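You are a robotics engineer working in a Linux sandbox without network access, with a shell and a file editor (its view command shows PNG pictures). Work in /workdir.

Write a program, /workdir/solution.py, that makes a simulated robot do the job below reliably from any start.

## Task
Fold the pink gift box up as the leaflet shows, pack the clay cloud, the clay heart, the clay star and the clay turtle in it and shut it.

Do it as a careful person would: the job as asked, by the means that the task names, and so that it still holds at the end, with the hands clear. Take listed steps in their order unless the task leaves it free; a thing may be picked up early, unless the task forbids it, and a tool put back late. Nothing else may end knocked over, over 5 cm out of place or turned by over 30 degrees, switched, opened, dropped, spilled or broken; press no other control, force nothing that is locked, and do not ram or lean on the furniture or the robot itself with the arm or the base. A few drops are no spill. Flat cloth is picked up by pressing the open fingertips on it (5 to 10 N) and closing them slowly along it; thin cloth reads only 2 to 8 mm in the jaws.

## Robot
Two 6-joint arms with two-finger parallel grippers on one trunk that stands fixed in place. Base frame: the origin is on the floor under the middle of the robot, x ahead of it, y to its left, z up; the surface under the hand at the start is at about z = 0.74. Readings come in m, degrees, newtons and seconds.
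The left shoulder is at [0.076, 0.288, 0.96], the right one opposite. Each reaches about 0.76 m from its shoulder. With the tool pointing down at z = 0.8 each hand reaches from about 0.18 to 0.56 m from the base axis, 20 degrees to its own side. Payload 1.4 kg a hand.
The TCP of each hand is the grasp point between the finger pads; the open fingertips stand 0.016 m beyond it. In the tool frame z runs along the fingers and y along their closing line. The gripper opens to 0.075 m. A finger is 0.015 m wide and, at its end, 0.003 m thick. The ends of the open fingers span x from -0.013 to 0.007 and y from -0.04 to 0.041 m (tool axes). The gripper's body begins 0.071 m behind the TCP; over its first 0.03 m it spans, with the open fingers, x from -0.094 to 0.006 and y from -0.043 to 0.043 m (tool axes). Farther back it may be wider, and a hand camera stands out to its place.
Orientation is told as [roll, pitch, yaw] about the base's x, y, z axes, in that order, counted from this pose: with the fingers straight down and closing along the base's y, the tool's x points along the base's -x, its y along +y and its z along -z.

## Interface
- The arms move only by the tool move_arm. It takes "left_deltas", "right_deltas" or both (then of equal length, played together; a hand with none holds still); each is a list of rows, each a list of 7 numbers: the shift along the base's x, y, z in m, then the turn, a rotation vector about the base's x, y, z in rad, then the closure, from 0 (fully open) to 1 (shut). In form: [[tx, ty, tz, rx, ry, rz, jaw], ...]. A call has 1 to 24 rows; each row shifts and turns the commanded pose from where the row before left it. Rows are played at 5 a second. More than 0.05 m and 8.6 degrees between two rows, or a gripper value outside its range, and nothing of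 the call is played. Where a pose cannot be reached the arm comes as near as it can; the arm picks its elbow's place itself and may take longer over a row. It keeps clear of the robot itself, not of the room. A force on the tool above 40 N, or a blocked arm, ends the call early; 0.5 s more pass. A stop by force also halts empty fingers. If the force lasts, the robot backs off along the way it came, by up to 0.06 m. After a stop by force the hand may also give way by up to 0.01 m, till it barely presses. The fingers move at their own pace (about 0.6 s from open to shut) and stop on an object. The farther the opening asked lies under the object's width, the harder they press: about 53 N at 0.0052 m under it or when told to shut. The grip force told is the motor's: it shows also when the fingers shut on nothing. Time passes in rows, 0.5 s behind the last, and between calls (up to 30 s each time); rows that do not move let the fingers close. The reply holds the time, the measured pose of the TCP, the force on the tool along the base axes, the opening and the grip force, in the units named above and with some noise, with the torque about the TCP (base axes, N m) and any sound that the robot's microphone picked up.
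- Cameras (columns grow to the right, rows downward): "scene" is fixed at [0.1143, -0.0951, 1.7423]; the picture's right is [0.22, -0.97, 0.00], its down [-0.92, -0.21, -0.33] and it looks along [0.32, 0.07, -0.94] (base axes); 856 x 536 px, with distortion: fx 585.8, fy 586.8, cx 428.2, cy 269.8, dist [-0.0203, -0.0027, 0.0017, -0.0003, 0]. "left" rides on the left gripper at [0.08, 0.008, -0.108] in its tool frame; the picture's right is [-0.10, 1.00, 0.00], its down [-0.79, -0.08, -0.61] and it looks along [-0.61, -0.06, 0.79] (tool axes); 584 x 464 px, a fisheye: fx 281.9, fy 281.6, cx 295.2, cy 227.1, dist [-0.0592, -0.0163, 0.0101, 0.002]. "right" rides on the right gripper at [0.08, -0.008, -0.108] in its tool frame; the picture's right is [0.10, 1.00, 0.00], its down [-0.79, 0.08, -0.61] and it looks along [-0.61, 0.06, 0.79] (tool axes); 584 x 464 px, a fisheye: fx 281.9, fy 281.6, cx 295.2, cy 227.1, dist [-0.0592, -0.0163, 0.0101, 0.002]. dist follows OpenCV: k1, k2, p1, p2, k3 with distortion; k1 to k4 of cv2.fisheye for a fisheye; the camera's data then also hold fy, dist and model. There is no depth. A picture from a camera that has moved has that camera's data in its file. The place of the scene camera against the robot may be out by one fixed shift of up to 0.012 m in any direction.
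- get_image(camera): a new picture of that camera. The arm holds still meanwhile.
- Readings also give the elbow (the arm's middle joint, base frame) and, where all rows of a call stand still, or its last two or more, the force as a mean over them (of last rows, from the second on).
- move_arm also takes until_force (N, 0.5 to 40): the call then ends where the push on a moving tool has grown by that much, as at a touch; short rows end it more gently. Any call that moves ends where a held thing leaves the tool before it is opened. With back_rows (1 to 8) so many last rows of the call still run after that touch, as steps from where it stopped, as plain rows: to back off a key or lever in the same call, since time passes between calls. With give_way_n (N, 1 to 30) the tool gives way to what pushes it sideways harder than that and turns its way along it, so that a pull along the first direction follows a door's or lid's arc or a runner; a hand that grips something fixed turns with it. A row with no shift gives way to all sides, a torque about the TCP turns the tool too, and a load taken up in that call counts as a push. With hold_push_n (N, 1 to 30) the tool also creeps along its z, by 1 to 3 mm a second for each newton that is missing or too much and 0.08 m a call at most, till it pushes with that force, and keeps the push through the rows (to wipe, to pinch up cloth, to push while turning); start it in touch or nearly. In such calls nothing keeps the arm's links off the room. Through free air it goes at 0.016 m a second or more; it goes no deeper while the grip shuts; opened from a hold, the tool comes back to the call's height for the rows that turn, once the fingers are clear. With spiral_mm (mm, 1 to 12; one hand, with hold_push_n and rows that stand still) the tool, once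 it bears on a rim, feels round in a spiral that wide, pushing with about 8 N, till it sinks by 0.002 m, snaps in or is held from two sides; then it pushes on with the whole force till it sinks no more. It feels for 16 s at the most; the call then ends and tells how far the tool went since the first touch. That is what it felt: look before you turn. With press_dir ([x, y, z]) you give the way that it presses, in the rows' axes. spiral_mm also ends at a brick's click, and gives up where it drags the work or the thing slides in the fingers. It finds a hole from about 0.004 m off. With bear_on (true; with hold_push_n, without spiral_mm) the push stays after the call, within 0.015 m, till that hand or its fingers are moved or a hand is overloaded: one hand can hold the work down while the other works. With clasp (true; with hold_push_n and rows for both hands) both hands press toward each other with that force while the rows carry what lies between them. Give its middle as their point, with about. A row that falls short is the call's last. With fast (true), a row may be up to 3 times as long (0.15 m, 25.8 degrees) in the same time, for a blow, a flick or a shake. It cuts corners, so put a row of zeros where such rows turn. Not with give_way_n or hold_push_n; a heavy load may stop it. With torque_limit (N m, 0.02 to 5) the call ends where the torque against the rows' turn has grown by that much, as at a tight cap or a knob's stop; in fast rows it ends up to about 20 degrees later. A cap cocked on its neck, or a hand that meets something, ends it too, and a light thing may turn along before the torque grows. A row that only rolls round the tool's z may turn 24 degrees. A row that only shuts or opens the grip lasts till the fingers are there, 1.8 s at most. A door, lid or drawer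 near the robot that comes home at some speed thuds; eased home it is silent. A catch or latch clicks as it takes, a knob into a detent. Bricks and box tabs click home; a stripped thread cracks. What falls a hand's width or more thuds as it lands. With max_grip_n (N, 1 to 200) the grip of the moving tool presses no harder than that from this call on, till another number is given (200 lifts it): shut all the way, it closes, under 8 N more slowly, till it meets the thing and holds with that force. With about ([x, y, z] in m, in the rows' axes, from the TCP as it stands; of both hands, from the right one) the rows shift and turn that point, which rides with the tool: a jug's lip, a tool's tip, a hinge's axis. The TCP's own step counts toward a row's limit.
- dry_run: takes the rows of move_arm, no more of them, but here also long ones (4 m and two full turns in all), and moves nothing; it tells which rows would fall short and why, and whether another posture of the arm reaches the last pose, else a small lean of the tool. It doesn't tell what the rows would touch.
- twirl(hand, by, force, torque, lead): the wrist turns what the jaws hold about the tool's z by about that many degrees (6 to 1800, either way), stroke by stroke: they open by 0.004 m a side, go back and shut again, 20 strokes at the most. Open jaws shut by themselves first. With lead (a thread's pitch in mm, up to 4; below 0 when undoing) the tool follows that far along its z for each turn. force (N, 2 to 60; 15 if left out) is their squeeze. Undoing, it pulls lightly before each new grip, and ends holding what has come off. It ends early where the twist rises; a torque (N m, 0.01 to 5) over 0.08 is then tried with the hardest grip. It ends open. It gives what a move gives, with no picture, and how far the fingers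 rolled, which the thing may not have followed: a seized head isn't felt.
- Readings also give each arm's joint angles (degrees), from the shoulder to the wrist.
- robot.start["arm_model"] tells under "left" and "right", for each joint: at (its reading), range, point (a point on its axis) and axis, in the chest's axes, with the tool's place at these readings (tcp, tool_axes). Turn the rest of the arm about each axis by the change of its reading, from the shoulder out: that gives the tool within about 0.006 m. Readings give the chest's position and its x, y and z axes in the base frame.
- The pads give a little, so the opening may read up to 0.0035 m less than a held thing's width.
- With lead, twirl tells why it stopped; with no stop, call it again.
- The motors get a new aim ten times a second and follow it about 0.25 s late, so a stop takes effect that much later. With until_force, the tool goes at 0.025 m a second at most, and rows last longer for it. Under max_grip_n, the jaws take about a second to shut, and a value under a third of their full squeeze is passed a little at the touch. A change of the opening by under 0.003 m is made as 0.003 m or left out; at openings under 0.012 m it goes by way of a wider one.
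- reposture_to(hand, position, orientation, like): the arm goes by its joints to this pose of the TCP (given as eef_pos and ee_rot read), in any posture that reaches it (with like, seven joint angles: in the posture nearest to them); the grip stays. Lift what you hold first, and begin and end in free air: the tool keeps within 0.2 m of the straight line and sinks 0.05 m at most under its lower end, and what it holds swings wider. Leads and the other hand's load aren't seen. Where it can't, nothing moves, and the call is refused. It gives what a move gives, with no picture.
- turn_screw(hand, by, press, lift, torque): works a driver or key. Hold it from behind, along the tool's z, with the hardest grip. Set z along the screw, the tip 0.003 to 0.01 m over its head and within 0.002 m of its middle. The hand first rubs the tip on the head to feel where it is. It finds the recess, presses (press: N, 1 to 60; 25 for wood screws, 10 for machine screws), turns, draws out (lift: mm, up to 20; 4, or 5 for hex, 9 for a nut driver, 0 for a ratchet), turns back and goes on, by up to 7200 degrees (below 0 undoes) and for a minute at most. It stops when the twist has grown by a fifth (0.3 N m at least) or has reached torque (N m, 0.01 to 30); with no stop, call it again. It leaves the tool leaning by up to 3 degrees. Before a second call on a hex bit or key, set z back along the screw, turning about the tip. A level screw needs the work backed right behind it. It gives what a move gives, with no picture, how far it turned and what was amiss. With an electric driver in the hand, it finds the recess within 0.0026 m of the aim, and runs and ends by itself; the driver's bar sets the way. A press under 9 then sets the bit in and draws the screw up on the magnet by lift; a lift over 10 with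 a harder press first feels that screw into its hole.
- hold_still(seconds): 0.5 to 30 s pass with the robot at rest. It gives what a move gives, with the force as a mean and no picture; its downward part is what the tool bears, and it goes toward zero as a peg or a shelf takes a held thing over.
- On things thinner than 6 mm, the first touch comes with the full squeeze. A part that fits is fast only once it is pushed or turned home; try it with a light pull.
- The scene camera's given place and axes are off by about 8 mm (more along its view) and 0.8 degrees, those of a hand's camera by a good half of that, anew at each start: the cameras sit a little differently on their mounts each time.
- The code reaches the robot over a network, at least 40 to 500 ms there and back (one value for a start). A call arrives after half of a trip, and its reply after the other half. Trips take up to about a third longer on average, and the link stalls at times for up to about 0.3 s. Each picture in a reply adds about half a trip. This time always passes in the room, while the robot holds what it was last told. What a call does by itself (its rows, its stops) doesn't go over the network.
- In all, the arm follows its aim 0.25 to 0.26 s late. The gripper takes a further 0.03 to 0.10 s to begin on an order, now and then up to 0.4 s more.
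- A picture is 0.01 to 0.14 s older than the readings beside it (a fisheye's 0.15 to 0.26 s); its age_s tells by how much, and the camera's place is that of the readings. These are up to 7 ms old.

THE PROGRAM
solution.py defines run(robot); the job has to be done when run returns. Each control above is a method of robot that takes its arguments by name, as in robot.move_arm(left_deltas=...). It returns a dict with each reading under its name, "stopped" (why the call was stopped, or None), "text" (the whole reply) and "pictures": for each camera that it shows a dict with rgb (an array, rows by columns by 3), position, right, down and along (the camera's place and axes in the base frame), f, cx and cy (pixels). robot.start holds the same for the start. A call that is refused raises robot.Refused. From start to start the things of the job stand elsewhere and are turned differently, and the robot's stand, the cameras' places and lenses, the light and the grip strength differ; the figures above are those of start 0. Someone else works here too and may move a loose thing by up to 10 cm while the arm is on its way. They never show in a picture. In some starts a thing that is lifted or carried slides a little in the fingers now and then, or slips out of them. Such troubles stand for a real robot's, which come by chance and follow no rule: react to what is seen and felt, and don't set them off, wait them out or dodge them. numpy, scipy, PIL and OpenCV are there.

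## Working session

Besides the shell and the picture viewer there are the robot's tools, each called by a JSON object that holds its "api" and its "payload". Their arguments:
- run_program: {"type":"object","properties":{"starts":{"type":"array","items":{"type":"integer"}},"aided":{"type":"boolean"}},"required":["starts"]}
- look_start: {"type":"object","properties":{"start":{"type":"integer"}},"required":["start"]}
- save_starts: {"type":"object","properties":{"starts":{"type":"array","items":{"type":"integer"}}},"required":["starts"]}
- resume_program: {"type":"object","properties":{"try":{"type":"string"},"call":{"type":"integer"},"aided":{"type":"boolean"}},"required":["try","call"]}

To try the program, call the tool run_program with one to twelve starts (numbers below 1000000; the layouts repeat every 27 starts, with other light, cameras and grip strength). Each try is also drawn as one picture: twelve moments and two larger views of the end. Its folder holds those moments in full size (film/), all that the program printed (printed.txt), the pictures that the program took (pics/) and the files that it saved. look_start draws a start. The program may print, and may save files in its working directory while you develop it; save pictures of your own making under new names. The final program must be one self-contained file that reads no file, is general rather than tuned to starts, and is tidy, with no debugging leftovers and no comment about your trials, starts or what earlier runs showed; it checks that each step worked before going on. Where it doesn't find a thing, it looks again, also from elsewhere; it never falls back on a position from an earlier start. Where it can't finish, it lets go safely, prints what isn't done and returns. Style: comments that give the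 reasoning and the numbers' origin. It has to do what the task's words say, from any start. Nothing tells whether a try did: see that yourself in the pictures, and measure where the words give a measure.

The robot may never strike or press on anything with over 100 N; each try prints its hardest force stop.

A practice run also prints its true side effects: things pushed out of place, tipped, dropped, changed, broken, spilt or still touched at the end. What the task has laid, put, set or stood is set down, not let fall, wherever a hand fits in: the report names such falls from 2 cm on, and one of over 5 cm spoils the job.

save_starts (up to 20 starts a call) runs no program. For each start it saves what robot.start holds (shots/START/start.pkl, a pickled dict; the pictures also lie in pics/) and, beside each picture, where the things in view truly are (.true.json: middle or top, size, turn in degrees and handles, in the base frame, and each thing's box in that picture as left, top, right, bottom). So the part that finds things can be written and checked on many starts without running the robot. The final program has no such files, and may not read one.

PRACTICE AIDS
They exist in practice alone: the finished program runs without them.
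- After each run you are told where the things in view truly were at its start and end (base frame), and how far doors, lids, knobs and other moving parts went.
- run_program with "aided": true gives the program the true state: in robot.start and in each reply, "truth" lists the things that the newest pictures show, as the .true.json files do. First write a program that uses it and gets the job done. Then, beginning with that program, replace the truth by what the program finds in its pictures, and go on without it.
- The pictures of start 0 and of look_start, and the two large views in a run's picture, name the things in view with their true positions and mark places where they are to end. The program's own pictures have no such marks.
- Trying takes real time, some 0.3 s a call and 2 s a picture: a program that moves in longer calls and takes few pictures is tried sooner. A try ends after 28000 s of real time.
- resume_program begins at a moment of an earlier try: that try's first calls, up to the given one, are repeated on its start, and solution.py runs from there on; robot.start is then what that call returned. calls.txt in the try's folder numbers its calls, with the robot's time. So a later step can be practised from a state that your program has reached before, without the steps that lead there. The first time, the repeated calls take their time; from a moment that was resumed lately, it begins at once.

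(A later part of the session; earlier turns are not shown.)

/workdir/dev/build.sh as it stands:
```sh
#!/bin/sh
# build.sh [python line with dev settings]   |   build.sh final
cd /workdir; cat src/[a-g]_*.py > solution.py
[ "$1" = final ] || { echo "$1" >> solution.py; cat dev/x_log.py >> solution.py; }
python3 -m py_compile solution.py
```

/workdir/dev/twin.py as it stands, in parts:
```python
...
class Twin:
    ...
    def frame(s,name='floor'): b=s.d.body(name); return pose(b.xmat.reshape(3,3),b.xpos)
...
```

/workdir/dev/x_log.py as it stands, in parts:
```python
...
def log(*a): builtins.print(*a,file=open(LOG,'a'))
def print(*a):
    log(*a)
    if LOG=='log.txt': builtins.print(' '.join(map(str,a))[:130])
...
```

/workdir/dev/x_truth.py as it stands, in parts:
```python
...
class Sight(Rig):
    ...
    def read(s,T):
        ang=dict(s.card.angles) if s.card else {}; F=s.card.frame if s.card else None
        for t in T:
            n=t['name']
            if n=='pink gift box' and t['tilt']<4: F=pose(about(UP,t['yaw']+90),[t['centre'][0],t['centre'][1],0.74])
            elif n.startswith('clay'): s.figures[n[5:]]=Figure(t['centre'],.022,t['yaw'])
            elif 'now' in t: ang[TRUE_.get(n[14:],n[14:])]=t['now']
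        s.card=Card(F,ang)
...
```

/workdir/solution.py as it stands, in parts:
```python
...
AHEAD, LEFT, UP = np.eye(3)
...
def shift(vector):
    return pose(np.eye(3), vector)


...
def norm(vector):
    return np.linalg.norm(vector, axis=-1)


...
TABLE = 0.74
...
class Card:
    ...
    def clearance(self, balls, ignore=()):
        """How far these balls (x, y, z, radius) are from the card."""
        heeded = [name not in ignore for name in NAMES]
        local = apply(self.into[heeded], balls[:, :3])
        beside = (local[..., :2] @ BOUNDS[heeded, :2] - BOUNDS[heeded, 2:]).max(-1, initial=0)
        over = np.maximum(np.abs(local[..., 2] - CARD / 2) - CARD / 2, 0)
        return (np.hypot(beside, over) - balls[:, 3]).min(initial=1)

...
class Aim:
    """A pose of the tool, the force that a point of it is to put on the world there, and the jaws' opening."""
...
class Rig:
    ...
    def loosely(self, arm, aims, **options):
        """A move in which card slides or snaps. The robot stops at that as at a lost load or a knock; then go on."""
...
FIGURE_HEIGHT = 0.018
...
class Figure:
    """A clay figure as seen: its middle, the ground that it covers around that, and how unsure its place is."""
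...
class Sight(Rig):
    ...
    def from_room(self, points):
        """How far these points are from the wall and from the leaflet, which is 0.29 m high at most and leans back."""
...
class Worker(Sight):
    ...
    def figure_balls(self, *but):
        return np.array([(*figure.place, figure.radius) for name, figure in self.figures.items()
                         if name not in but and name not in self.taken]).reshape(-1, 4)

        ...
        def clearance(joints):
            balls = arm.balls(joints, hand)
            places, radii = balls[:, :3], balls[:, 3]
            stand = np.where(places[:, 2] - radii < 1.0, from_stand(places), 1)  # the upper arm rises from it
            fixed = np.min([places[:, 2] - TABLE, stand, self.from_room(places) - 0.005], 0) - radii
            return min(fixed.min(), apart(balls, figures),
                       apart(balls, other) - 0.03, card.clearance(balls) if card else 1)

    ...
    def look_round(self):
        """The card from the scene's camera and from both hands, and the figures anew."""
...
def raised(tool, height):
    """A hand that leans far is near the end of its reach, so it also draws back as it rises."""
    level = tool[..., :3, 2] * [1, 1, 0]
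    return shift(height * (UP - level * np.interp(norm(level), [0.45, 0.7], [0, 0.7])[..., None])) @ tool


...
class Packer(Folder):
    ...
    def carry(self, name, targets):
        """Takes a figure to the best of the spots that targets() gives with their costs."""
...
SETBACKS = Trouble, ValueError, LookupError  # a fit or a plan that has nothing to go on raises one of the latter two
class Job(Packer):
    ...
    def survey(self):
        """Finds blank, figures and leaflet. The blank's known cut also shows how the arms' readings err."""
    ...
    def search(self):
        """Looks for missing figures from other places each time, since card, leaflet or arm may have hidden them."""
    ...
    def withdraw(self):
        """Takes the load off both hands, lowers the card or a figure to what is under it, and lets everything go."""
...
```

```bash
cd /workdir; cat dev/x_log.py; cat dev/x_haul.py
```

```text
# ---- development logging ----
import pickle, builtins, os, traceback, time
np.set_printoptions(suppress=True,linewidth=200,precision=3)
GUARD=globals().get('GUARD',True); LOG=globals().get('LOG','log.txt'); STOP=globals().get('STOP',None); RESUME=globals().get('RESUME',None); SAVE=globals().get('SAVE','')
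def log(*a): builtins.print(*a,file=open(LOG,'a'))
def print(*a):
    log(*a)
    if LOG=='log.txt': builtins.print(' '.join(map(str,a))[:130])
TRUE_={'front wall':'front','wall top':'rim','inner wall':'inner','back wall':'back','lid flap':'flap','left lid wing':'left wing','right lid wing':'right wing'}
def short(k): return ''.join(w[0] for w in k.split()) if ' ' in k else k
def parse(T):
    out={'angles':{},'figs':{}}
    for t in T or ():
        n=t['name']
        if n=='pink gift box': out['place']=np.array([*t['centre'][:2],(t['yaw']+270)%360-180]); out['tilt']=t['tilt']
        elif n.startswith('clay'): out['figs'][n[5:]]=np.array(t['centre']); out.setdefault('yaws',{})[n[5:]]=(t['yaw'],t.get('tilt'))
        elif 'now' in t: out['angles'][TRUE_.get(n[14:],n[14:])]=t['now']
    return out
class Counted:
    def __init__(s,robot,n=0): s.r=robot; s.n=n; s.start=robot.start; s.Refused=robot.Refused; s.clock=0; s.truth=None; s.moves=[]; s.job=None
    def __getattr__(s,k):
        def f(**kw):
            s.n+=1; r=getattr(s.r,k)(**kw); s.clock=r.get('clock',s.clock)
            if k=='get_image': s.truth=r.get('truth'); s.pic={a:b for a,b in r['pictures'][kw['camera']].items() if a!='rgb' or SAVE}
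            elif k!='dry_run':
                ex={a:b for a,b in r.items() if not a.startswith(('left_','right_','chest','left joints','right joints')) and a not in('text','clock','truth','pictures','stops so far') and not a.startswith(('stopped in','head pan','hardest press')) and b}
                if ex: log('   !!',s.n,str(ex)[:300])
                fr=[f.name for f in traceback.extract_stack()[:-1] if f.name not in('play','move','work','run','<lambda>','f','<module>')][-3:]
                s.moves.append(dict(n=s.n,clock=s.clock,by=fr,r={a:b for a,b in r.items() if a.startswith(('left_','right_'))},card=s.job.card and (s.job.card.frame,s.job.card.angles),aim={a.name:(a.aim.tool,a.force,a.point,a.wanted_opening,a.offsets) for a in s.job.arms}))
            return r
        return f
LOOKS=[]
_picture=Sight.picture
def picture(s,arm,pic=None):
    p=_picture(s,arm,pic); r=s.robot; p.truth=parse(r.truth)
    p.entry=dict(n=r.n,cam=arm.name if arm else 'scene',pic=r.pic,truth=p.truth,arms={a.name:(a.joints,a.goal,a.offsets,a.mount,a.opening,a.wanted_opening) for a in s.arms}); LOOKS.append(p.entry); return p
Sight.picture=picture
def errors(s,T):
    d=flat_place(s.card.frame)-T.get('place',flat_place(s.card.frame)); d[2]=(d[2]+180)%360-180
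    return d,{k:s.card.angles[k]-v for k,v in T['angles'].items()}
_fit=Sight.fit_all; FITS=[]
def fit(s,*a): FITS.append(_fit(s,*a)); return FITS[-1]
Sight.fit_all=fit
_study=Sight.study
def study(s,ps,*a):
    p=ps[0]; p.entry['prior']=(s.state.copy(),s.covariance.copy()); p.entry['held']=bool(s.holder); p.entry['with']=[q.entry['n'] for q in ps]; FITS.clear(); ok=_study(s,ps,*a); T=dict(angles={})
    for q in ps[::-1]: T['angles'].update(q.truth['angles']); T.update({k:v for k,v in q.truth.items() if k!='angles'})
    d,da=errors(s,T); p.entry['post']=s.state.copy(); f=max(FITS,key=lambda f:f.score)
    log('   look',s.robot.n,''.join(q.entry['cam'][0] for q in ps),'BAD' if not ok else 'ok' if f.good else 'fair','%d/%d'%(f.right,f.wrong),*(['x%d'%len(FITS)] if len(FITS)>1 else []),(d*[1e3,1e3,1]).round().astype(int),*(['tilt',T['tilt']] if T.get('tilt',0)>1 else []),' '.join('%s=%.0f%+.0f'%(short(k),T['angles'][k],v) for k,v in da.items() if abs(v)>4.5))
    return ok
Sight.study=study
_choose=Worker.choose
def choose(s,*a,**k):
    t=time.time(); p=_choose(s,*a,**k); w,h=p.way,p.helper
    log('   plan',getattr(w,'name',''),w.arm.name,flat_place(p.frame).round(2),'score %.2f'%p.score,h and (h.wall,round(h.cost,2)),'%.1fs'%(time.time()-t)); return p
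Worker.choose=choose
_allows=Worker.robot_allows
def allows(s,*a):
    ok=_allows(s,*a)
    if not ok: log('   refused by dry run')
    return ok
Worker.robot_allows=allows
def peek(s,arm,tag):
    s.robot.get_image(camera=arm.name if arm else 'scene'); T=parse(s.robot.truth); LOOKS.append(dict(n=s.robot.n,cam=arm.name if arm else 'scene',pic=s.robot.pic,truth=T,arms={a.name:(a.joints,a.goal,a.offsets,a.mount,a.opening,a.wanted_opening) for a in s.arms}))
    d,da=errors(s,T); log('   peek',s.robot.n,tag,(d*[1e3,1e3,1]).round().astype(int),'tilt',T.get('tilt'),' '.join('%s=%.0f'%(short(k),v) for k,v in sorted(T['angles'].items()) if abs(v)>3))
if globals().get('PEEK'):
    def wrap(cls,name,when):
        f=getattr(cls,name)
        def g(s,*a,**k):
            if name=='wait':
                f(s,*a,**k)
                if a[0]>=DWELL: peek(s,s.holder and s.other(s.holder.arm) if 'crease' in [x.name for x in traceback.extract_stack()] else s.holder and s.holder.arm,'dwell')
                return
            peek(s,a[0],name); return f(s,*a,**k)
        setattr(cls,name,g)
    wrap(Worker,'clamp',0); wrap(Rig,'wait',1)
if globals().get('STEERPEEK'):
    _steer=Rig.steer
    def steer(s,arm,*a,**k):
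        f=_steer(s,arm,*a,**k); peek(s,arm,'steer'); return f
    Rig.steer=steer
    _loosely=Rig.loosely
    def loosely(s,arm,*a,**k):
        _loosely(s,arm,*a,**k)
        if traceback.extract_stack()[-2].name=='lock': peek(s,arm,'squeeze op %.1f g %.1f'%(arm.opening*1e3,arm.grip))
    Rig.loosely=loosely
    _off=Worker.lift_off
    def off(s,arm,*more):
        if traceback.extract_stack()[-2].name in('lock','shut'): peek(s,arm,'off')
        _off(s,arm,*more)
    Worker.lift_off=off
    _leave=Worker.open_and_leave
    def leave(s,arm):
        if 'front' in [x.name for x in traceback.extract_stack()]: peek(s,arm,'leave')
        _leave(s,arm)
    Worker.open_and_leave=leave
if globals().get('MOVEPEEK'):
    _move=Rig.move
    def move(s,paths,*a,**k):
        _move(s,paths,*a,**k); st=[x.name for x in traceback.extract_stack()[-3:-1]]
        if st[1] in MOVEPEEK or st[1]=='loosely' and st[0] in MOVEPEEK: peek(s,None,'move')
    Rig.move=move
_check=Packer.check_figure
def check(s,arm,name):
    T=parse(s.robot.truth); line=traceback.extract_stack()[-2].lineno; first=getattr(s,'lastcheck',1e9)>=line; s.lastcheck=line
    if first and name in T['figs']:
        y=np.degrees(np.arctan2(*arm.tool[1::-1,1])); s.graspline='   grasp %d %s %s rel %.0f lean %.0f tilt %s at %s tipz %.1f op'%(s.robot.n,name,arm.name,(y-T['yaws'][name][0])%180,np.degrees(np.arccos(-arm.tool[2,2])),T['yaws'][name][1],(apply(inverse(arm.tool),T['figs'][name])*1e3).round(1),(apply(arm.tool,TIP)[2]-TABLE)*1e3)
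    elif first: s.graspline='   grasp ?'
    log(s.graspline if first else '      then','%.1f g %.0f'%(arm.opening*1e3,arm.grip)); _check(arm,name)
Packer.check_figure=check
_rebase=Arm.rebase
def rebase(s):
    miss=gap(s.chain.forward(s.goal)[0],s.reading)
    if norm(miss*[1,1,1,.2,.2,.2])>.008: log('   rebase',JOB.robot.n,s.name,(miss[:3]*1e3).round(),np.degrees(miss[3:]).round(1))
    _rebase(s)
Arm.rebase=rebase
_withdraw=Job.withdraw; TROUBLES=[]
def withdraw(s):
    e=sys.exc_info()
    if e[2]: TROUBLES.append(1); log('   at',s.robot.n,[(f.name,f.lineno) for f in traceback.extract_tb(e[2])[1:]])
    _withdraw(s)
Job.withdraw=withdraw
import sys
_next=Job.next_step
def dump(s): pickle.dump(dict(looks=LOOKS,moves=s.robot.moves),open(SAVE+'log.pkl','wb'))
def next_step(s):
    step=_next(s); r=s.robot; T=parse(r.truth)
    if s.card:
        log('  state',flat_place(s.card.frame).round(3),' '.join('%s=%.0f'%(short(k),a) for k,a in s.card.angles.items() if abs(a)>3))
        if step and ('aside' in step[0] or 'pack' in step[0] or 'first' in step[0]):
            for e in LOOKS: T['figs'].update(e['truth']['figs'])
            log('  figs',' '.join('%s %s%s'%(k,(f.place[:2]*1e3).round().astype(int),((f.place-T['figs'].get(k,f.place))[:2]*1e3).round().astype(int)) for k,f in s.figures.items()))
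        if len(LOOKS)==13 and not RESUME: log('  survey',(errors(s,LOOKS[0]['truth'])[0]*[1e3,1e3,1]).round(),'leaflet',s.leaflet and (np.array([s.leaflet[1][0],[s.leaflet[1][0,0],s.leaflet[1][1,1]]])@s.leaflet[0]).ravel().round(2),'left_end %.2f'%s.left_end,[np.degrees(a.offsets).round(1).tolist() for a in s.arms])
    log('STEP',r.n,'t=%.0f'%r.clock,step and step[0]); dump(s)
    s.robot=None; pickle.dump(s,open(SAVE+'job%d.pkl'%r.n,'wb')) if not SAVE else None; s.robot=r
    if STOP and step and STOP(s,r,step[0]): print('DEV STOP before',step[0]); raise SystemExit_
    return step
Job.next_step=next_step
class Loader(pickle.Unpickler):
    def find_class(s,m,n): return globals()[n] if n in('Job','Arm','Chain','Card','Figure','Way','Stance') else super().find_class(m,n)
def _reduce(s):
    return dict.fromkeys,([],),None
class Saver(pickle.Pickler):
    def persistent_id(s,o): return o.__name__ if isinstance(o,type) and o.__name__ in('Job','Arm','Chain','Card','Figure','Way','Stance') else None
Loader.persistent_load=lambda s,n: globals()[n]
_dump=pickle.dump
class pickle_:
    load=staticmethod(lambda f: Loader(f).load()); dump=staticmethod(lambda o,f: Saver(f).dump(o))
pickle=pickle_
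_init=Job.__init__
def init(s,robot):
    global RESUME
    if isinstance(RESUME,list):
        def dist(c):
            L=[m for m in pickle.load(open('/workdir/runs/%s/log.pkl'%c[0],'rb'))['moves'] if m['n']<=c[1]][-1]
            return abs(L['clock']-robot.start['clock'])/100+sum(norm(np.subtract(L['r'][k],robot.start[k])) for k in('left_eef_pos','right_eef_pos'))*10
        RESUME=min(RESUME,key=dist); log('resumed',RESUME)
    if RESUME:
        s.__dict__.update(pickle.load(open('/workdir/runs/%s/job%d.pkl'%RESUME,'rb')).__dict__); s.robot=Counted(robot,RESUME[1])
        s.fickle=0
        for a in s.arms if not getattr(s,'mid',None) else (): a.doubts=[1,1/2,1/3]
    else: _init(s,Counted(robot))
    s.robot.job=s; globals()['JOB']=s
Job.__init__=init
_lock=Folder.lock
def lock(s,arm,stance):
    r=s.robot; s.mid=(arm,stance); log('MID',r.n); s.robot=None
    if not SAVE: pickle.dump(s,open('job%d.pkl'%r.n,'wb'))
    s.robot=r; s.mid=None; _lock(s,arm,stance)
Folder.lock=lock
_next2=Job.next_step
def next2(s):
    if getattr(s,'mid',None): m=s.mid; return 'rolling the front over',lambda: s.lock(*m),['front','rim','inner']
    return _next2(s)
Job.next_step=next2
_run=run
class SystemExit_(Exception): pass
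def run(robot):
    try: _run(robot)
    except SystemExit_: pass
    except Exception: print(traceback.format_exc()[-1200:])
    dump(JOB)
if globals().get('NOPACK'):
    _next3=Job.next_step
    def next3(s):
        if s.card and s.locked and s.card.angles['flap']>60: s.taken=set(FIGURES)
        return _next3(s)
    Job.next_step=next3

def truth_of(s,name):
    for e in LOOKS[::-1]:
        if name in e['truth']['figs']: return e['truth']['figs'][name][:2]
_drag=Packer.drag; _plan=Packer.plan_drag
def drag(s,name):
    a=truth_of(s,name)
    try: _drag(s,name)
    finally:
        arm,tool,(pull,held)=s.lastplan; b=truth_of(s,name); mv=[m for m in s.robot.moves if m['by'][-2:]==['drag','jaws']]
        ops=[m['r'][arm.name+'_opening']*1e3 for m in s.robot.moves[-7:]]
        print(name,'held' if held else 'rake','room %.0f lean %.0f beyond %.0f pull %.0f moved %.0f'%(1e3*s.from_room(np.array([*a,.75])),np.degrees(np.arccos(-tool[2,2])),1e3*(apply(tool,TIP+[.006,0,0])[:2]-a)@unit(tool[:2,2]),1e3*norm(pull),1e3*(b-a)@unit(pull[:2])),np.round(ops).astype(int))
def plan(s,name):
    s.lastplan=_plan(s,name)
    return s.lastplan
Packer.drag=drag; Packer.plan_drag=plan
def push(s,name):
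    axes,(low,high)=s.leaflet; p=s.figures[name].place.copy(); d=np.array([*axes[0],0]); yaw=np.degrees(np.arctan2(d[1],d[0])); a=s.left
    t=upright(p-.04*d,yaw,38)@shift([-.006,0,0]); s.travel(a,raised(t,.05),.014); s.move({a:Aim(t)}); s.settle(a)
    far=low[0]+.005-.034-(p-.04*d)@d; e=shift(far*d)@t
    s.move({a:Aim(e)},step=.006,rest=1); s.move({a:[Aim(shift(-.01*d)@e),Aim(over(shift(-.01*d)@e),opening=.045)]})
    s.figures[name].place=p+(far-.022)*d; s.figures[name].spread=.05; s.look(a,strict=False)
def work(s):
    done=[]; s.survey(); axes,(low,high)=s.leaflet
    for name in sorted(FIGURES,key=lambda n:-s.figures[n].place[1]):
      try:
        def targets():
            sp=np.array([[*np.array([low[0]-k,a])@axes,.749] for a in np.linspace(low[1],high[1],30) for k in(.09,.11)]); sp=sp[(sp[:,1]<s.left_end-.03)&(sp[:,1]>.15)]
            sp=sp[(cdist(sp,s.figure_balls(name)[:,:3]).min(1)>.08)&np.array([s.card.clearance(np.array([[*q,0]]))>.04 for q in sp])]
            return sp,s.chance.random(len(sp))*.3
        for k in range(3):
            try: s.put_aside(name) if s.figures[name].place[1]<-.02 else s.carry(name,targets) or done.append(name)
            except Trouble as t: s.fickle+=.12; s.withdraw(); s.look_round()
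            if name in done: break
        s.fickle=0; push(s,name)
        for k in range(3):
            try:
                if s.from_room(s.figures[name].place)<.06: s.drag(name)
                s.put_aside(name); break
            except Trouble as t: print('T',t); s.fickle+=.12; s.withdraw(); s.look_round()
        s.fickle=0
      except SETBACKS as t: print('X',name,t); s.outward=0; s.withdraw(); s.look_round()
Job.work=work
```

```bash
cd /workdir; cat > /tmp/gr.py <<'E'
import glob,re,sys,numpy as np
rows=[]
for f in sorted(glob.glob('runs/0[6-9]*/log.txt')):
    if int(f[5:8])<int(sys.argv[2]): continue
    L=open(f).read().split('\n')
    for i,l in enumerate(L):
        m=re.match(r'\s+grasp (\d+) (\w+) (\w+) rel (\d+) lean (\d+) tilt (\S+) at \[(.*)\] tipz (\S+) op (\S+) g (\S+)',l)
        if not m: continue
        thens=[];out='ok'
        for k in L[i+1:]:
            if k.startswith('STEP') or k.startswith('   grasp'): break
            if k.startswith('      then'): thens.append(float(k.split()[1]))
            if k.startswith('Trouble'): out='LEFT' if 'left the tool' in k else 'MISS' if 'is not in' in k else 'other'; break
        rows.append((f[5:-8],m[1],m[2],m[3],int(m[4]),int(m[5]),m[6],[float(x) for x in m[7].split()],float(m[8]),float(m[9]),float(m[10]),thens,out))
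import collections
print(collections.Counter((r[2],r[-1]) for r in rows))
S=[r for r in rows if r[2]==sys.argv[1]]
S.sort(key=lambda r:(r[-1]=='ok',r[5]>4,r[9]))
for r in S: print(r[0][:3]+r[0][9:],r[3][0],'rel',r[4]%36,'ln',r[5],r[7],'z',r[8],'op',r[9],'g',int(r[10]),r[11],r[12])
E
python3 /tmp/gr.py star 67 | cut -c1-110
```

```text
Counter({('star', 'ok'): 156, ('turtle', 'ok'): 147, ('heart', 'ok'): 92, ('cloud', 'ok'): 82, ('star', 'LEFT'
070111 r rel 21 ln 2 [-13.0, 4.1, 7.2] z 0.6 op 0.0 g 10 [] MISS
070102 r rel 13 ln 2 [-13.1, 9.0, 7.1] z -0.3 op 26.5 g 14 [] LEFT
06996 l rel 19 ln 0 [-13.6, -2.5, 6.1] z -0.9 op 30.5 g 12 [] LEFT
06996 l rel 16 ln 1 [-14.8, -6.9, 5.5] z -1.4 op 33.2 g 12 [] LEFT
06776 l rel 18 ln 1 [-10.5, 5.4, 5.4] z -1.4 op 34.2 g 11 [] LEFT
06758 r rel 22 ln 0 [1.3, -7.1, 6.2] z -0.8 op 34.6 g 12 [] LEFT
070111 r rel 25 ln 1 [-10.7, 0.7, 7.9] z 0.9 op 34.8 g 17 [34.4, 34.4] other
07084 r rel 22 ln 1 [-9.3, 3.3, 7.9] z 0.9 op 35.5 g 7 [22.5, 0.0] MISS
06998 l rel 22 ln 0 [-8.5, -6.1, 6.0] z -1.0 op 36.0 g 9 [] LEFT
070100 r rel 18 ln 0 [-9.9, -4.4, 6.1] z -1.0 op 36.2 g 15 [36.2] LEFT
07085 r rel 18 ln 0 [3.8, -1.6, 6.7] z -0.3 op 36.3 g 12 [36.3] LEFT
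06773 r rel 21 ln 0 [-11.4, -6.4, 6.2] z -0.9 op 36.4 g 7 [] LEFT
069111 r rel 20 ln 1 [-8.0, 2.2, 7.2] z 0.3 op 36.6 g 11 [] LEFT
070100 r rel 20 ln 1 [-9.0, -11.6, 4.7] z -2.2 op 47.6 g 10 [28.4, 0.0] MISS
070100 r rel 29 ln 1 [-2.4, -8.8, 5.1] z -1.8 op 56.0 g 8 [43.8, 0.0] MISS
069105 l rel 20 ln 13 [-23.8, -9.3, 9.2] z -2.9 op 0.0 g 44 [] MISS
069105 l rel 21 ln 13 [-22.8, -8.9, 9.2] z -2.8 op 0.0 g 9 [] MISS
076140 l rel 17 ln 7 [-9.0, -0.7, 6.5] z -1.5 op 34.8 g 7 [] LEFT
07421 r rel 13 ln 3 [-14.1, 8.8, 8.0] z 0.4 op 0.0 g 16 [] ok
069102 l rel 9 ln 1 [-7.5, -0.6, 7.4] z 0.4 op 27.9 g 10 [27.9, 27.9] ok
076150 r rel 15 ln 2 [-10.2, -10.8, 6.9] z 0.4 op 28.8 g 13 [28.8, 28.8] ok
069123 r rel 19 ln 2 [-9.9, -11.4, 7.3] z 0.7 op 29.7 g 10 [29.7, 29.7] ok
070101 r rel 23 ln 2 [-15.0, -3.5, 6.8] z -0.1 op 31.1 g 15 [31.0, 31.0] ok
07321 r rel 13 ln 2 [-15.0, 10.7, 7.4] z 0.0 op 31.2 g 8 [] ok
069102 r rel 13 ln 2 [-13.2, 10.6, 7.1] z -0.3 op 31.5 g 14 [31.5, 31.5] ok
076156 r rel 13 ln 2 [-13.5, 12.2, 7.0] z -0.5 op 31.9 g 13 [31.9, 31.9] ok
076129 r rel 13 ln 2 [-13.8, 9.8, 7.2] z -0.2 op 32.1 g 13 [31.8, 31.8] ok
06780 l rel 22 ln 0 [-14.4, 9.6, 7.7] z 0.7 op 33.1 g 12 [30.8, 30.8] ok
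06998 r rel 4 ln 0 [-14.4, -0.3, 6.2] z -0.8 op 34.3 g 13 [34.3, 34.3] ok
076135 r rel 20 ln 0 [-28.1, 2.5, 3.2] z -3.8 op 34.3 g 12 [31.5, 31.5] ok
076166 l rel 16 ln 1 [-16.1, 2.2, 6.0] z -1.0 op 34.5 g 12 [32.2, 32.2] ok
070102 l rel 24 ln 0 [-4.4, 0.6, 7.7] z 0.7 op 34.7 g 12 [32.1, 32.1] ok
07417 l rel 25 ln 0 [-6.3, -7.4, 5.4] z -1.6 op 34.7 g 10 [32.2, 32.2] ok
069111 r rel 25 ln 0 [-10.9, 2.3, 5.4] z -1.7 op 35.2 g 8 [32.6, 32.6] ok
06984 r rel 35 ln 1 [-5.5, 0.9, 5.4] z -1.7 op 35.2 g 16 [35.2, 35.2] ok
070111 l rel 24 ln 1 [-8.2, 3.8, 5.7] z -1.4 op 35.2 g 13 [32.9, 32.9] ok
07098 r rel 4 ln 0 [-12.3, -0.1, 6.4] z -0.7 op 35.3 g 10 [35.3, 35.3] ok
07084 l rel 25 ln 0 [-6.9, 0.8, 6.2] z -0.8 op 35.4 g 9 [33.2, 33.2] ok
076138 r rel 35 ln 0 [-4.1, 4.7, 4.9] z -2.1 op 35.4 g 10 [35.4, 35.4] ok
070102 r rel 12 ln 1 [-21.2, 4.5, 7.4] z 0.1 op 35.5 g 13 [35.5, 35.5] ok
07097 l rel 13 ln 0 [-13.6, 5.0, 5.3] z 1.3 op 35.6 g 15 [31.0, 31.0] ok
07098 l rel 26 ln 0 [-8.2, -6.3, 6.1] z -0.9 op 35.6 g 11 [35.6, 35.6] ok
07417 r rel 4 ln 0 [-14.2, 0.8, 6.8] z -0.4 op 35.6 g 13 [35.6, 35.6] ok
07317 r rel 4 ln 0 [-14.5, 1.8, 6.5] z -0.6 op 35.8 g 14 [35.8, 35.8] ok
076140 r rel 16 ln 0 [-3.8, 0.6, 4.9] z -2.1 op 35.8 g 15 [35.8, 35.8] ok
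070101 l rel 21 ln 0 [-17.3, 1.7, 5.7] z -1.3 op 35.9 g 13 [35.8, 35.8] ok
06759 l rel 15 ln 0 [-7.3, -4.6, 4.6] z -2.4 op 36.0 g 12 [36.0, 36.0] ok
06770 r rel 19 ln 0 [-13.3, 9.0, 4.9] z -2.1 op 36.0 g 9 [36.0, 36.0] ok
069123 l rel 22 ln 0 [-8.9, -4.1, 6.8] z -0.2 op 36.0 g 7 [35.9, 35.9] ok
06985 r rel 17 ln 0 [4.1, -3.0, 6.1] z -0.9 op 36.0 g 15 [36.3, 36.3] ok
06986 l rel 15 ln 1 [-6.6, -1.3, 4.2] z -2.7 op 36.0 g 13 [36.0, 36.0] ok
07097 r rel 19 ln 0 [-14.2, 7.8, 4.9] z -2.0 op 36.0 g 16 [36.0, 36.0] ok
07421 l rel 19 ln 1 [-16.9, 12.8, 5.1] z -2.1 op 36.0 g 14 [36.0, 36.0] ok
070102 l rel 16 ln 0 [8.4, 13.4, 3.9] z -3.0 op 36.1 g 13 [36.0, 36.1] ok
06765 r rel 19 ln 1 [-0.3, 12.8, 6.3] z -0.8 op 36.2 g 14 [36.2, 36.2] ok
06776 l rel 26 ln 0 [-6.5, 2.5, 5.8] z -1.2 op 36.2 g 15 [36.2, 36.2] ok
06777 r rel 15 ln 0 [-19.8, 1.5, 4.4] z -2.7 op 36.2 g 10 [36.0, 36.0] ok
06986 r rel 16 ln 0 [-3.4, -1.7, 4.4] z -2.6 op 36.2 g 13 [36.2, 36.2] ok
070100 l rel 21 ln 0 [-15.0, -21.6, 5.6] z -1.3 op 36.2 g 10 [36.2, 36.2] ok
076154 l rel 17 ln 1 [-13.6, -22.9, 5.8] z -1.0 op 36.2 g 15 [36.2, 36.5] ok
06985 l rel 18 ln 1 [-15.6, 1.0, 5.9] z -1.2 op 36.3 g 13 [36.3, 36.3] ok
06990 l rel 21 ln 0 [4.1, -21.2, 6.4] z -0.5 op 36.3 g 12 [36.3, 36.3] ok
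06998 l rel 12 ln 0 [-5.1, -5.6, 6.3] z -0.7 op 36.3 g 10 [36.0, 36.0] ok
0732 r rel 17 ln 2 [16.1, 12.6, 6.2] z -0.3 op 36.3 g 9 [36.3, 36.3] ok
076150 l rel 18 ln 0 [-7.0, -4.2, 6.5] z -0.4 op 36.3 g 15 [36.3, 36.3] ok
076166 r rel 17 ln 0 [6.7, -3.3, 6.8] z -0.2 op 36.3 g 14 [36.3, 36.3] ok
076183 r rel 14 ln 1 [-7.1, 19.0, 4.6] z -2.5 op 36.3 g 16 [36.3, 36.3] ok
06770 l rel 17 ln 1 [-10.3, -7.0, 5.3] z -1.6 op 36.4 g 16 [36.4, 36.4] ok
069106 r rel 15 ln 0 [-9.0, -3.5, 5.9] z -1.1 op 36.4 g 13 [36.4, 36.4] ok
069106 l rel 16 ln 0 [-13.6, 1.8, 5.9] z 1.9 op 36.4 g 11 [36.4, 36.4] ok
06999 l rel 16 ln 0 [-28.9, 6.6, 4.9] z 1.1 op 36.4 g 12 [36.4, 36.4] ok
06999 l rel 15 ln 0 [-27.7, 3.6, 4.9] z -2.0 op 36.4 g 12 [36.4, 36.4] ok
07312 r rel 17 ln 0 [-20.3, -15.7, 8.6] z 1.5 op 36.4 g 8 [36.4, 36.0] ok
06765 l rel 13 ln 1 [-1.4, 13.0, 6.1] z -0.9 op 36.5 g 15 [36.5, 36.5] ok
069123 l rel 23 ln 1 [0.7, -0.7, 4.4] z -2.6 op 36.5 g 13 [36.5, 36.5] ok
070100 l rel 32 ln 0 [-14.0, -1.6, 5.2] z 1.2 op 36.5 g 12 [36.5, 36.5] ok
070101 l rel 18 ln 1 [-12.6, -5.9, 5.9] z 2.0 op 36.5 g 12 [36.4, 36.4] ok
07094 r rel 20 ln 0 [-19.7, 5.3, 5.4] z -1.7 op 36.5 g 16 [36.5, 36.5] ok
07094 l rel 19 ln 0 [-25.1, 1.3, 5.7] z -1.3 op 36.5 g 12 [36.9, 36.5] ok
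07317 l rel 19 ln 0 [-6.7, -8.7, 5.4] z -1.6 op 36.5 g 10 [36.5, 36.5] ok
07421 l rel 17 ln 0 [-0.1, 0.5, 7.2] z 0.2 op 36.5 g 8 [36.3, 36.3] ok
076112 r rel 22 ln 0 [2.3, -8.3, 6.5] z -0.5 op 36.5 g 8 [36.7, 36.5] ok
076139 r rel 21 ln 0 [2.5, -9.7, 6.2] z -0.8 op 36.5 g 9 [36.5, 36.5] ok
076154 r rel 21 ln 0 [-11.9, -8.2, 7.0] z -0.1 op 36.5 g 14 [36.5, 36.5] ok
06758 r rel 21 ln 0 [6.3, -4.4, 6.0] z -1.0 op 36.6 g 15 [36.6, 36.6] ok
06758 l rel 20 ln 0 [3.4, 4.0, 5.7] z 1.7 op 36.6 g 14 [36.6, 36.6] ok
06759 l rel 16 ln 0 [-1.9, 0.4, 5.9] z 1.9 op 36.6 g 14 [36.6, 36.6] ok
06770 l rel 17 ln 0 [-8.7, 2.6, 6.1] z 2.0 op 36.6 g 8 [36.6, 36.6] ok
06986 l rel 19 ln 0 [-3.7, -4.4, 5.7] z 1.8 op 36.6 g 12 [36.6, 36.6] ok
06990 l rel 18 ln 0 [-11.4, -8.9, 5.6] z 1.5 op 36.6 g 12 [36.6, 36.6] ok
07085 l rel 17 ln 0 [1.7, -4.5, 6.1] z 2.1 op 36.6 g 15 [36.6, 36.6] ok
07092 l rel 16 ln 0 [13.9, 2.8, 6.2] z -0.8 op 36.6 g 16 [36.6, 36.6] ok
0732 l rel 17 ln 0 [-9.5, 7.5, 6.6] z 2.5 op 36.6 g 10 [36.6, 36.6] ok
0742 r rel 17 ln 3 [12.8, 13.4, 4.5] z -1.8 op 36.6 g 7 [36.0, 36.0] ok
0742 l rel 15 ln 0 [-3.6, 6.1, 6.7] z 2.7 op 36.6 g 14 [36.6, 36.6] ok
0742 l rel 13 ln 0 [-30.3, 1.6, 6.9] z -0.3 op 36.6 g 12 [36.6, 36.6] ok
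076143 r rel 19 ln 0 [-14.4, 0.2, 4.9] z -2.1 op 36.6 g 9 [36.5, 36.5] ok
076143 l rel 16 ln 0 [-10.5, 1.5, 5.7] z 1.7 op 36.6 g 13 [36.6, 36.6] ok
076183 l rel 14 ln 0 [-2.2, 0.8, 7.7] z 0.7 op 36.6 g 14 [36.6, 36.6] ok
076183 l rel 14 ln 0 [4.5, 14.5, 4.9] z -2.2 op 36.6 g 14 [36.3, 36.3] ok
06763 l rel 21 ln 0 [-1.8, -8.5, 5.1] z 1.1 op 36.7 g 11 [36.7, 36.7] ok
06763 l rel 20 ln 1 [10.2, -18.6, 5.8] z -1.0 op 36.7 g 13 [36.7, 36.7] ok
06773 l rel 20 ln 1 [-15.9, 2.2, 5.7] z 1.6 op 36.7 g 15 [36.7, 36.7] ok
06773 l rel 19 ln 1 [4.4, -21.6, 5.7] z -1.1 op 36.7 g 11 [36.7, 36.7] ok
06774 r rel 17 ln 0 [-11.3, 1.2, 4.8] z -2.2 op 36.7 g 12 [36.7, 36.7] ok
06774 l rel 17 ln 0 [-13.3, -4.3, 5.4] z 1.3 op 36.7 g 14 [36.7, 36.7] ok
06774 l rel 24 ln 1 [-6.7, 9.2, 6.3] z -0.7 op 36.7 g 13 [36.7, 36.7] ok
069105 l rel 20 ln 0 [-2.6, -5.4, 5.0] z 1.0 op 36.7 g 11 [36.7, 36.7] ok
06996 r rel 22 ln 1 [-3.8, 2.7, 4.7] z -2.4 op 36.7 g 14 [36.7, 36.7] ok
070106 r rel 21 ln 0 [-3.0, -3.9, 6.4] z -0.6 op 36.7 g 13 [36.7, 36.7] ok
070106 l rel 20 ln 0 [-9.4, -0.4, 5.7] z 1.7 op 36.7 g 11 [36.7, 36.7] ok
07092 l rel 13 ln 1 [-0.9, 9.3, 6.8] z -0.3 op 36.7 g 14 [36.6, 36.6] ok
07096 r rel 18 ln 0 [-4.5, 2.8, 4.5] z -2.6 op 36.7 g 8 [36.7, 36.7] ok
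07096 l rel 18 ln 2 [-4.7, 1.0, 7.3] z 0.3 op 36.7 g 12 [36.7, 36.7] ok
07312 l rel 16 ln 1 [-8.4, -9.6, 7.2] z 0.1 op 36.7 g 12 [36.7, 36.7] ok
07412 l rel 0 ln 0 [-16.3, -6.7, 5.5] z -1.6 op 36.7 g 12 [36.7, 36.7] ok
076135 l rel 17 ln 0 [-16.3, -6.2, 6.2] z -0.7 op 36.7 g 14 [36.7, 36.7] ok
076135 l rel 20 ln 1 [-10.5, 10.6, 5.3] z -1.8 op 36.7 g 11 [36.7, 36.7] ok
076139 l rel 22 ln 1 [-12.7, -1.3, 6.2] z 2.2 op 36.7 g 14 [36.7, 36.7] ok
076139 l rel 20 ln 1 [3.6, -0.8, 4.8] z -2.2 op 36.7 g 11 [36.7, 36.7] ok
076154 l rel 20 ln 0 [-13.2, -3.2, 5.4] z 1.4 op 36.7 g 8 [36.7, 36.7] ok
06765 l rel 13 ln 1 [-12.7, 19.3, 5.9] z -1.3 op 36.8 g 9 [36.8, 36.8] ok
06767 r rel 23 ln 0 [-13.6, -9.1, 5.1] z -2.0 op 36.8 g 13 [36.8, 36.8] ok
06776 r rel 19 ln 0 [-17.2, 3.8, 4.9] z -2.1 op 36.8 g 13 [36.8, 36.8] ok
06776 r rel 19 ln 0 [-10.4, -4.4, 5.3] z -1.7 op 36.8 g 12 [36.8, 36.8] ok
07084 r rel 6 ln 1 [-3.3, 1.3, 5.4] z -1.7 op 36.8 g 13 [36.8, 36.7] ok
07421 r rel 18 ln 1 [-24.2, -13.5, 4.0] z -3.2 op 36.8 g 13 [36.8, 36.8] ok
076140 l rel 20 ln 0 [-0.7, -3.3, 5.7] z 1.7 op 36.8 g 10 [36.8, 36.8] ok
06758 l rel 15 ln 1 [3.6, 8.7, 5.1] z -1.9 op 37.0 g 8 [37.0, 37.0] ok
06759 r rel 13 ln 0 [-3.0, -0.2, 4.4] z -2.6 op 37.0 g 15 [37.0, 37.0] ok
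06767 l rel 16 ln 0 [-20.1, -9.2, 6.1] z -0.9 op 37.0 g 12 [37.0, 37.0] ok
06767 l rel 17 ln 0 [-32.5, -13.1, 4.1] z -2.9 op 37.0 g 12 [37.0, 37.0] ok
06777 l rel 21 ln 1 [-2.6, -19.3, 2.4] z -4.3 op 37.0 g 15 [37.0, 37.0] ok
06985 l rel 18 ln 1 [-12.2, -4.0, 6.3] z 2.2 op 37.0 g 10 [37.0, 37.0] ok
06990 r rel 18 ln 0 [-5.2, -12.9, 5.8] z -1.2 op 37.0 g 12 [36.6, 36.6] ok
06999 r rel 21 ln 0 [-30.1, -9.4, 3.6] z -3.4 op 37.0 g 13 [37.0, 37.0] ok
070106 l rel 17 ln 0 [-24.3, 3.8, 6.4] z -0.7 op 37.0 g 9 [37.0, 37.0] ok
070111 l rel 20 ln 0 [-9.0, -0.9, 5.3] z 1.2 op 37.0 g 14 [37.0, 37.0] ok
07085 l rel 16 ln 1 [-16.0, 1.5, 6.0] z -1.1 op 37.0 g 8 [37.0, 37.0] ok
076112 l rel 22 ln 0 [-10.3, -2.6, 6.4] z 2.3 op 37.0 g 9 [37.0, 36.7] ok
076143 l rel 16 ln 0 [-9.8, 3.2, 6.2] z -0.8 op 37.0 g 7 [36.6, 36.6] ok
076166 l rel 16 ln 0 [-12.0, -4.1, 6.3] z 2.2 op 37.0 g 10 [37.0, 37.0] ok
06776 l rel 13 ln 1 [-3.4, -1.3, 6.0] z -1.0 op 37.1 g 12 [37.1, 37.1] ok
06780 r rel 23 ln 0 [-2.7, -10.3, 6.9] z -0.1 op 37.1 g 13 [37.1, 37.1] ok
07092 r rel 13 ln 0 [4.0, 5.5, 5.9] z -1.1 op 37.1 g 11 [37.1, 37.1] ok
07412 l rel 21 ln 0 [3.2, 5.1, 6.2] z -0.8 op 37.1 g 13 [37.1, 37.1] ok
076138 l rel 13 ln 0 [-5.6, -1.2, 6.5] z -0.5 op 37.1 g 14 [37.1, 37.1] ok
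06777 l rel 15 ln 1 [-17.2, 10.5, 5.9] z 1.9 op 37.2 g 15 [37.2, 37.2] ok
07084 l rel 11 ln 1 [-8.3, 1.6, 6.5] z 2.4 op 37.2 g 11 [37.2, 37.2] ok
076129 l rel 23 ln 1 [-5.4, -0.5, 7.5] z 0.5 op 37.2 g 14 [37.2, 37.2] ok
076156 l rel 9 ln 0 [3.6, 13.3, 4.0] z -3.0 op 37.2 g 14 [37.2, 37.2] ok
07097 l rel 12 ln 0 [-5.2, 2.7, 5.6] z -1.5 op 37.3 g 16 [37.3, 37.3] ok
06773 r rel 13 ln 0 [-13.6, -5.0, 5.2] z -1.9 op 37.4 g 10 [37.4, 37.4] ok
06780 l rel 25 ln 0 [-18.3, -19.3, 4.0] z -3.0 op 37.4 g 12 [37.4, 37.4] ok
069111 l rel 23 ln 1 [-6.1, 3.6, 5.7] z 1.6 op 37.4 g 16 [37.4, 37.4] ok
06984 l rel 13 ln 0 [-5.6, 0.6, 7.8] z 0.8 op 37.4 g 14 [37.4, 37.4] ok
070100 r rel 11 ln 0 [-17.2, -7.9, 5.2] z -1.9 op 37.4 g 9 [37.4, 37.4] ok
076138 l rel 12 ln 0 [-7.4, -0.4, 7.0] z 0.0 op 37.4 g 8 [37.4, 37.4] ok
076156 l rel 9 ln 1 [-3.3, -0.4, 7.3] z 0.3 op 37.4 g 17 [37.4, 37.4] ok
069105 r rel 12 ln 0 [-6.1, 3.9, 6.0] z -1.0 op 37.5 g 15 [37.5, 37.5] ok
06996 l rel 9 ln 1 [-6.1, -0.9, 8.5] z 1.5 op 37.5 g 9 [37.5, 37.5] ok
07098 l rel 12 ln 0 [-12.9, -6.3, 5.1] z -1.9 op 37.6 g 10 [37.6, 37.6] ok
07417 l rel 29 ln 1 [-9.8, 8.4, 5.6] z -1.5 op 37.6 g 15 [37.6, 37.6] ok
069105 r rel 12 ln 0 [-15.3, -5.8, 4.8] z -2.2 op 37.8 g 8 [37.5, 37.5] ok
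06996 l rel 30 ln 0 [-12.6, -5.4, 5.8] z -1.3 op 37.8 g 7 [37.8, 37.8] ok
076140 l rel 30 ln 0 [-9.3, -0.8, 4.5] z -2.5 op 37.8 g 13 [37.8, 37.8] ok
06763 r rel 4 ln 0 [10.1, 6.7, 5.5] z -1.5 op 38.0 g 15 [38.0, 38.0] ok
076112 l rel 34 ln 1 [3.9, 4.4, 5.0] z -1.9 op 38.1 g 15 [38.1, 38.1] ok
06998 l rel 12 ln 13 [-15.7, -8.4, 8.9] z -1.5 op 27.7 g 11 [27.7, 27.7] ok
07094 l rel 18 ln 13 [-32.0, -24.8, 12.5] z -1.5 op 28.1 g 15 [28.1, 28.1] ok
076129 l rel 21 ln 6 [-0.9, 11.8, 4.9] z -2.1 op 30.0 g 12 [30.0, 30.0] ok
069106 l rel 0 ln 7 [-27.6, -6.5, 9.6] z -0.8 op 34.7 g 8 [34.7, 34.7] ok
07412 r rel 29 ln 14 [12.7, -2.9, 3.8] z 0.2 op 37.1 g 14 [37.1, 37.1] ok
069105 l rel 34 ln 13 [-21.6, -9.5, 8.5] z -3.2 op 37.5 g 16 [37.3, 37.3] ok
```

```bash
cd /workdir; cat > dev/x_star.py <<'E'

VAR=dict(grip=12,press=4,dx=0,yaw='best')
_grasps=grasps
def grasps(p,y,l): return _grasps(p,y,l)@shift([VAR['dx']/1e3,0,0])
def touch_down(s,arm,tool):
    s.loosely(arm,[Aim(raised(tool,.008)),Aim(tool),Aim(tool,-(4 if s.taken else VAR['press'])*UP)],step=.004,rest=1)
Packer.touch_down=touch_down
_awk=Figure.awkwardness
def awk(f,yaw): return _awk(f,yaw) if VAR['yaw']=='best' else .36+.3*abs((yaw-VAR['yaw']+18)%36-18)/18
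Figure.awkwardness=awk
def work(s):
    global FIGURE_GRIP
    s.survey(); rng=np.random.default_rng(int(abs(s.card.frame[0,3])*1e6)); name='star'; n=ok=0
    for k in range(COUNT):
        VAR.update(grip=int(rng.choice([7,12,22])),press=float(rng.choice([2,4,8])),dx=int(rng.choice([-4,0,4])),yaw='best' if rng.random()<.5 else int(rng.integers(36)))
        FIGURE_GRIP=VAR['grip']; seed=int(rng.integers(1e9))
        def targets():
            sp=np.array(list(itertools.product(np.arange(.28,.5,.025),np.arange(s.left_end-.02,s.right_end+.02,-.025),[TABLE+FIGURE_HEIGHT/2])))
            sp=sp[(cdist(sp,s.figure_balls(name)[:,:3]).min(1)>.07)&np.array([s.card.clearance(np.array([[*q,0]]))>.045 for q in sp])&(s.from_room(sp)>.07)]
            d=norm(sp-s.figures[name].place)
            return sp,np.random.default_rng(seed).random(len(sp))*.5+2*np.maximum(0,.07-d)+np.maximum(0,d-.25)
        log('STEP',s.robot.n,'VAR',VAR); s.lastcheck=1e9; n+=1
        try: s.carry(name,targets); ok+=1; s.fickle=0
        except SETBACKS as t:
            log('Trouble',t); s.withdraw()
            if 'left the tool' not in str(t) and 'is not in' not in str(t):
                s.fickle=min(.48,s.fickle+.12)
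                with contextlib.suppress(*SETBACKS): s.look_round(); s.missing and s.search()
                if s.fickle>.4: break
    builtins.print(ok,'of',n)
Job.work=work
def dump(s): pass
E
dev/build.sh "PEEK=False; COUNT=32"; cat dev/x_star.py >> solution.py; python3 -m py_compile solution.py && echo ok
```

```text
ok
```

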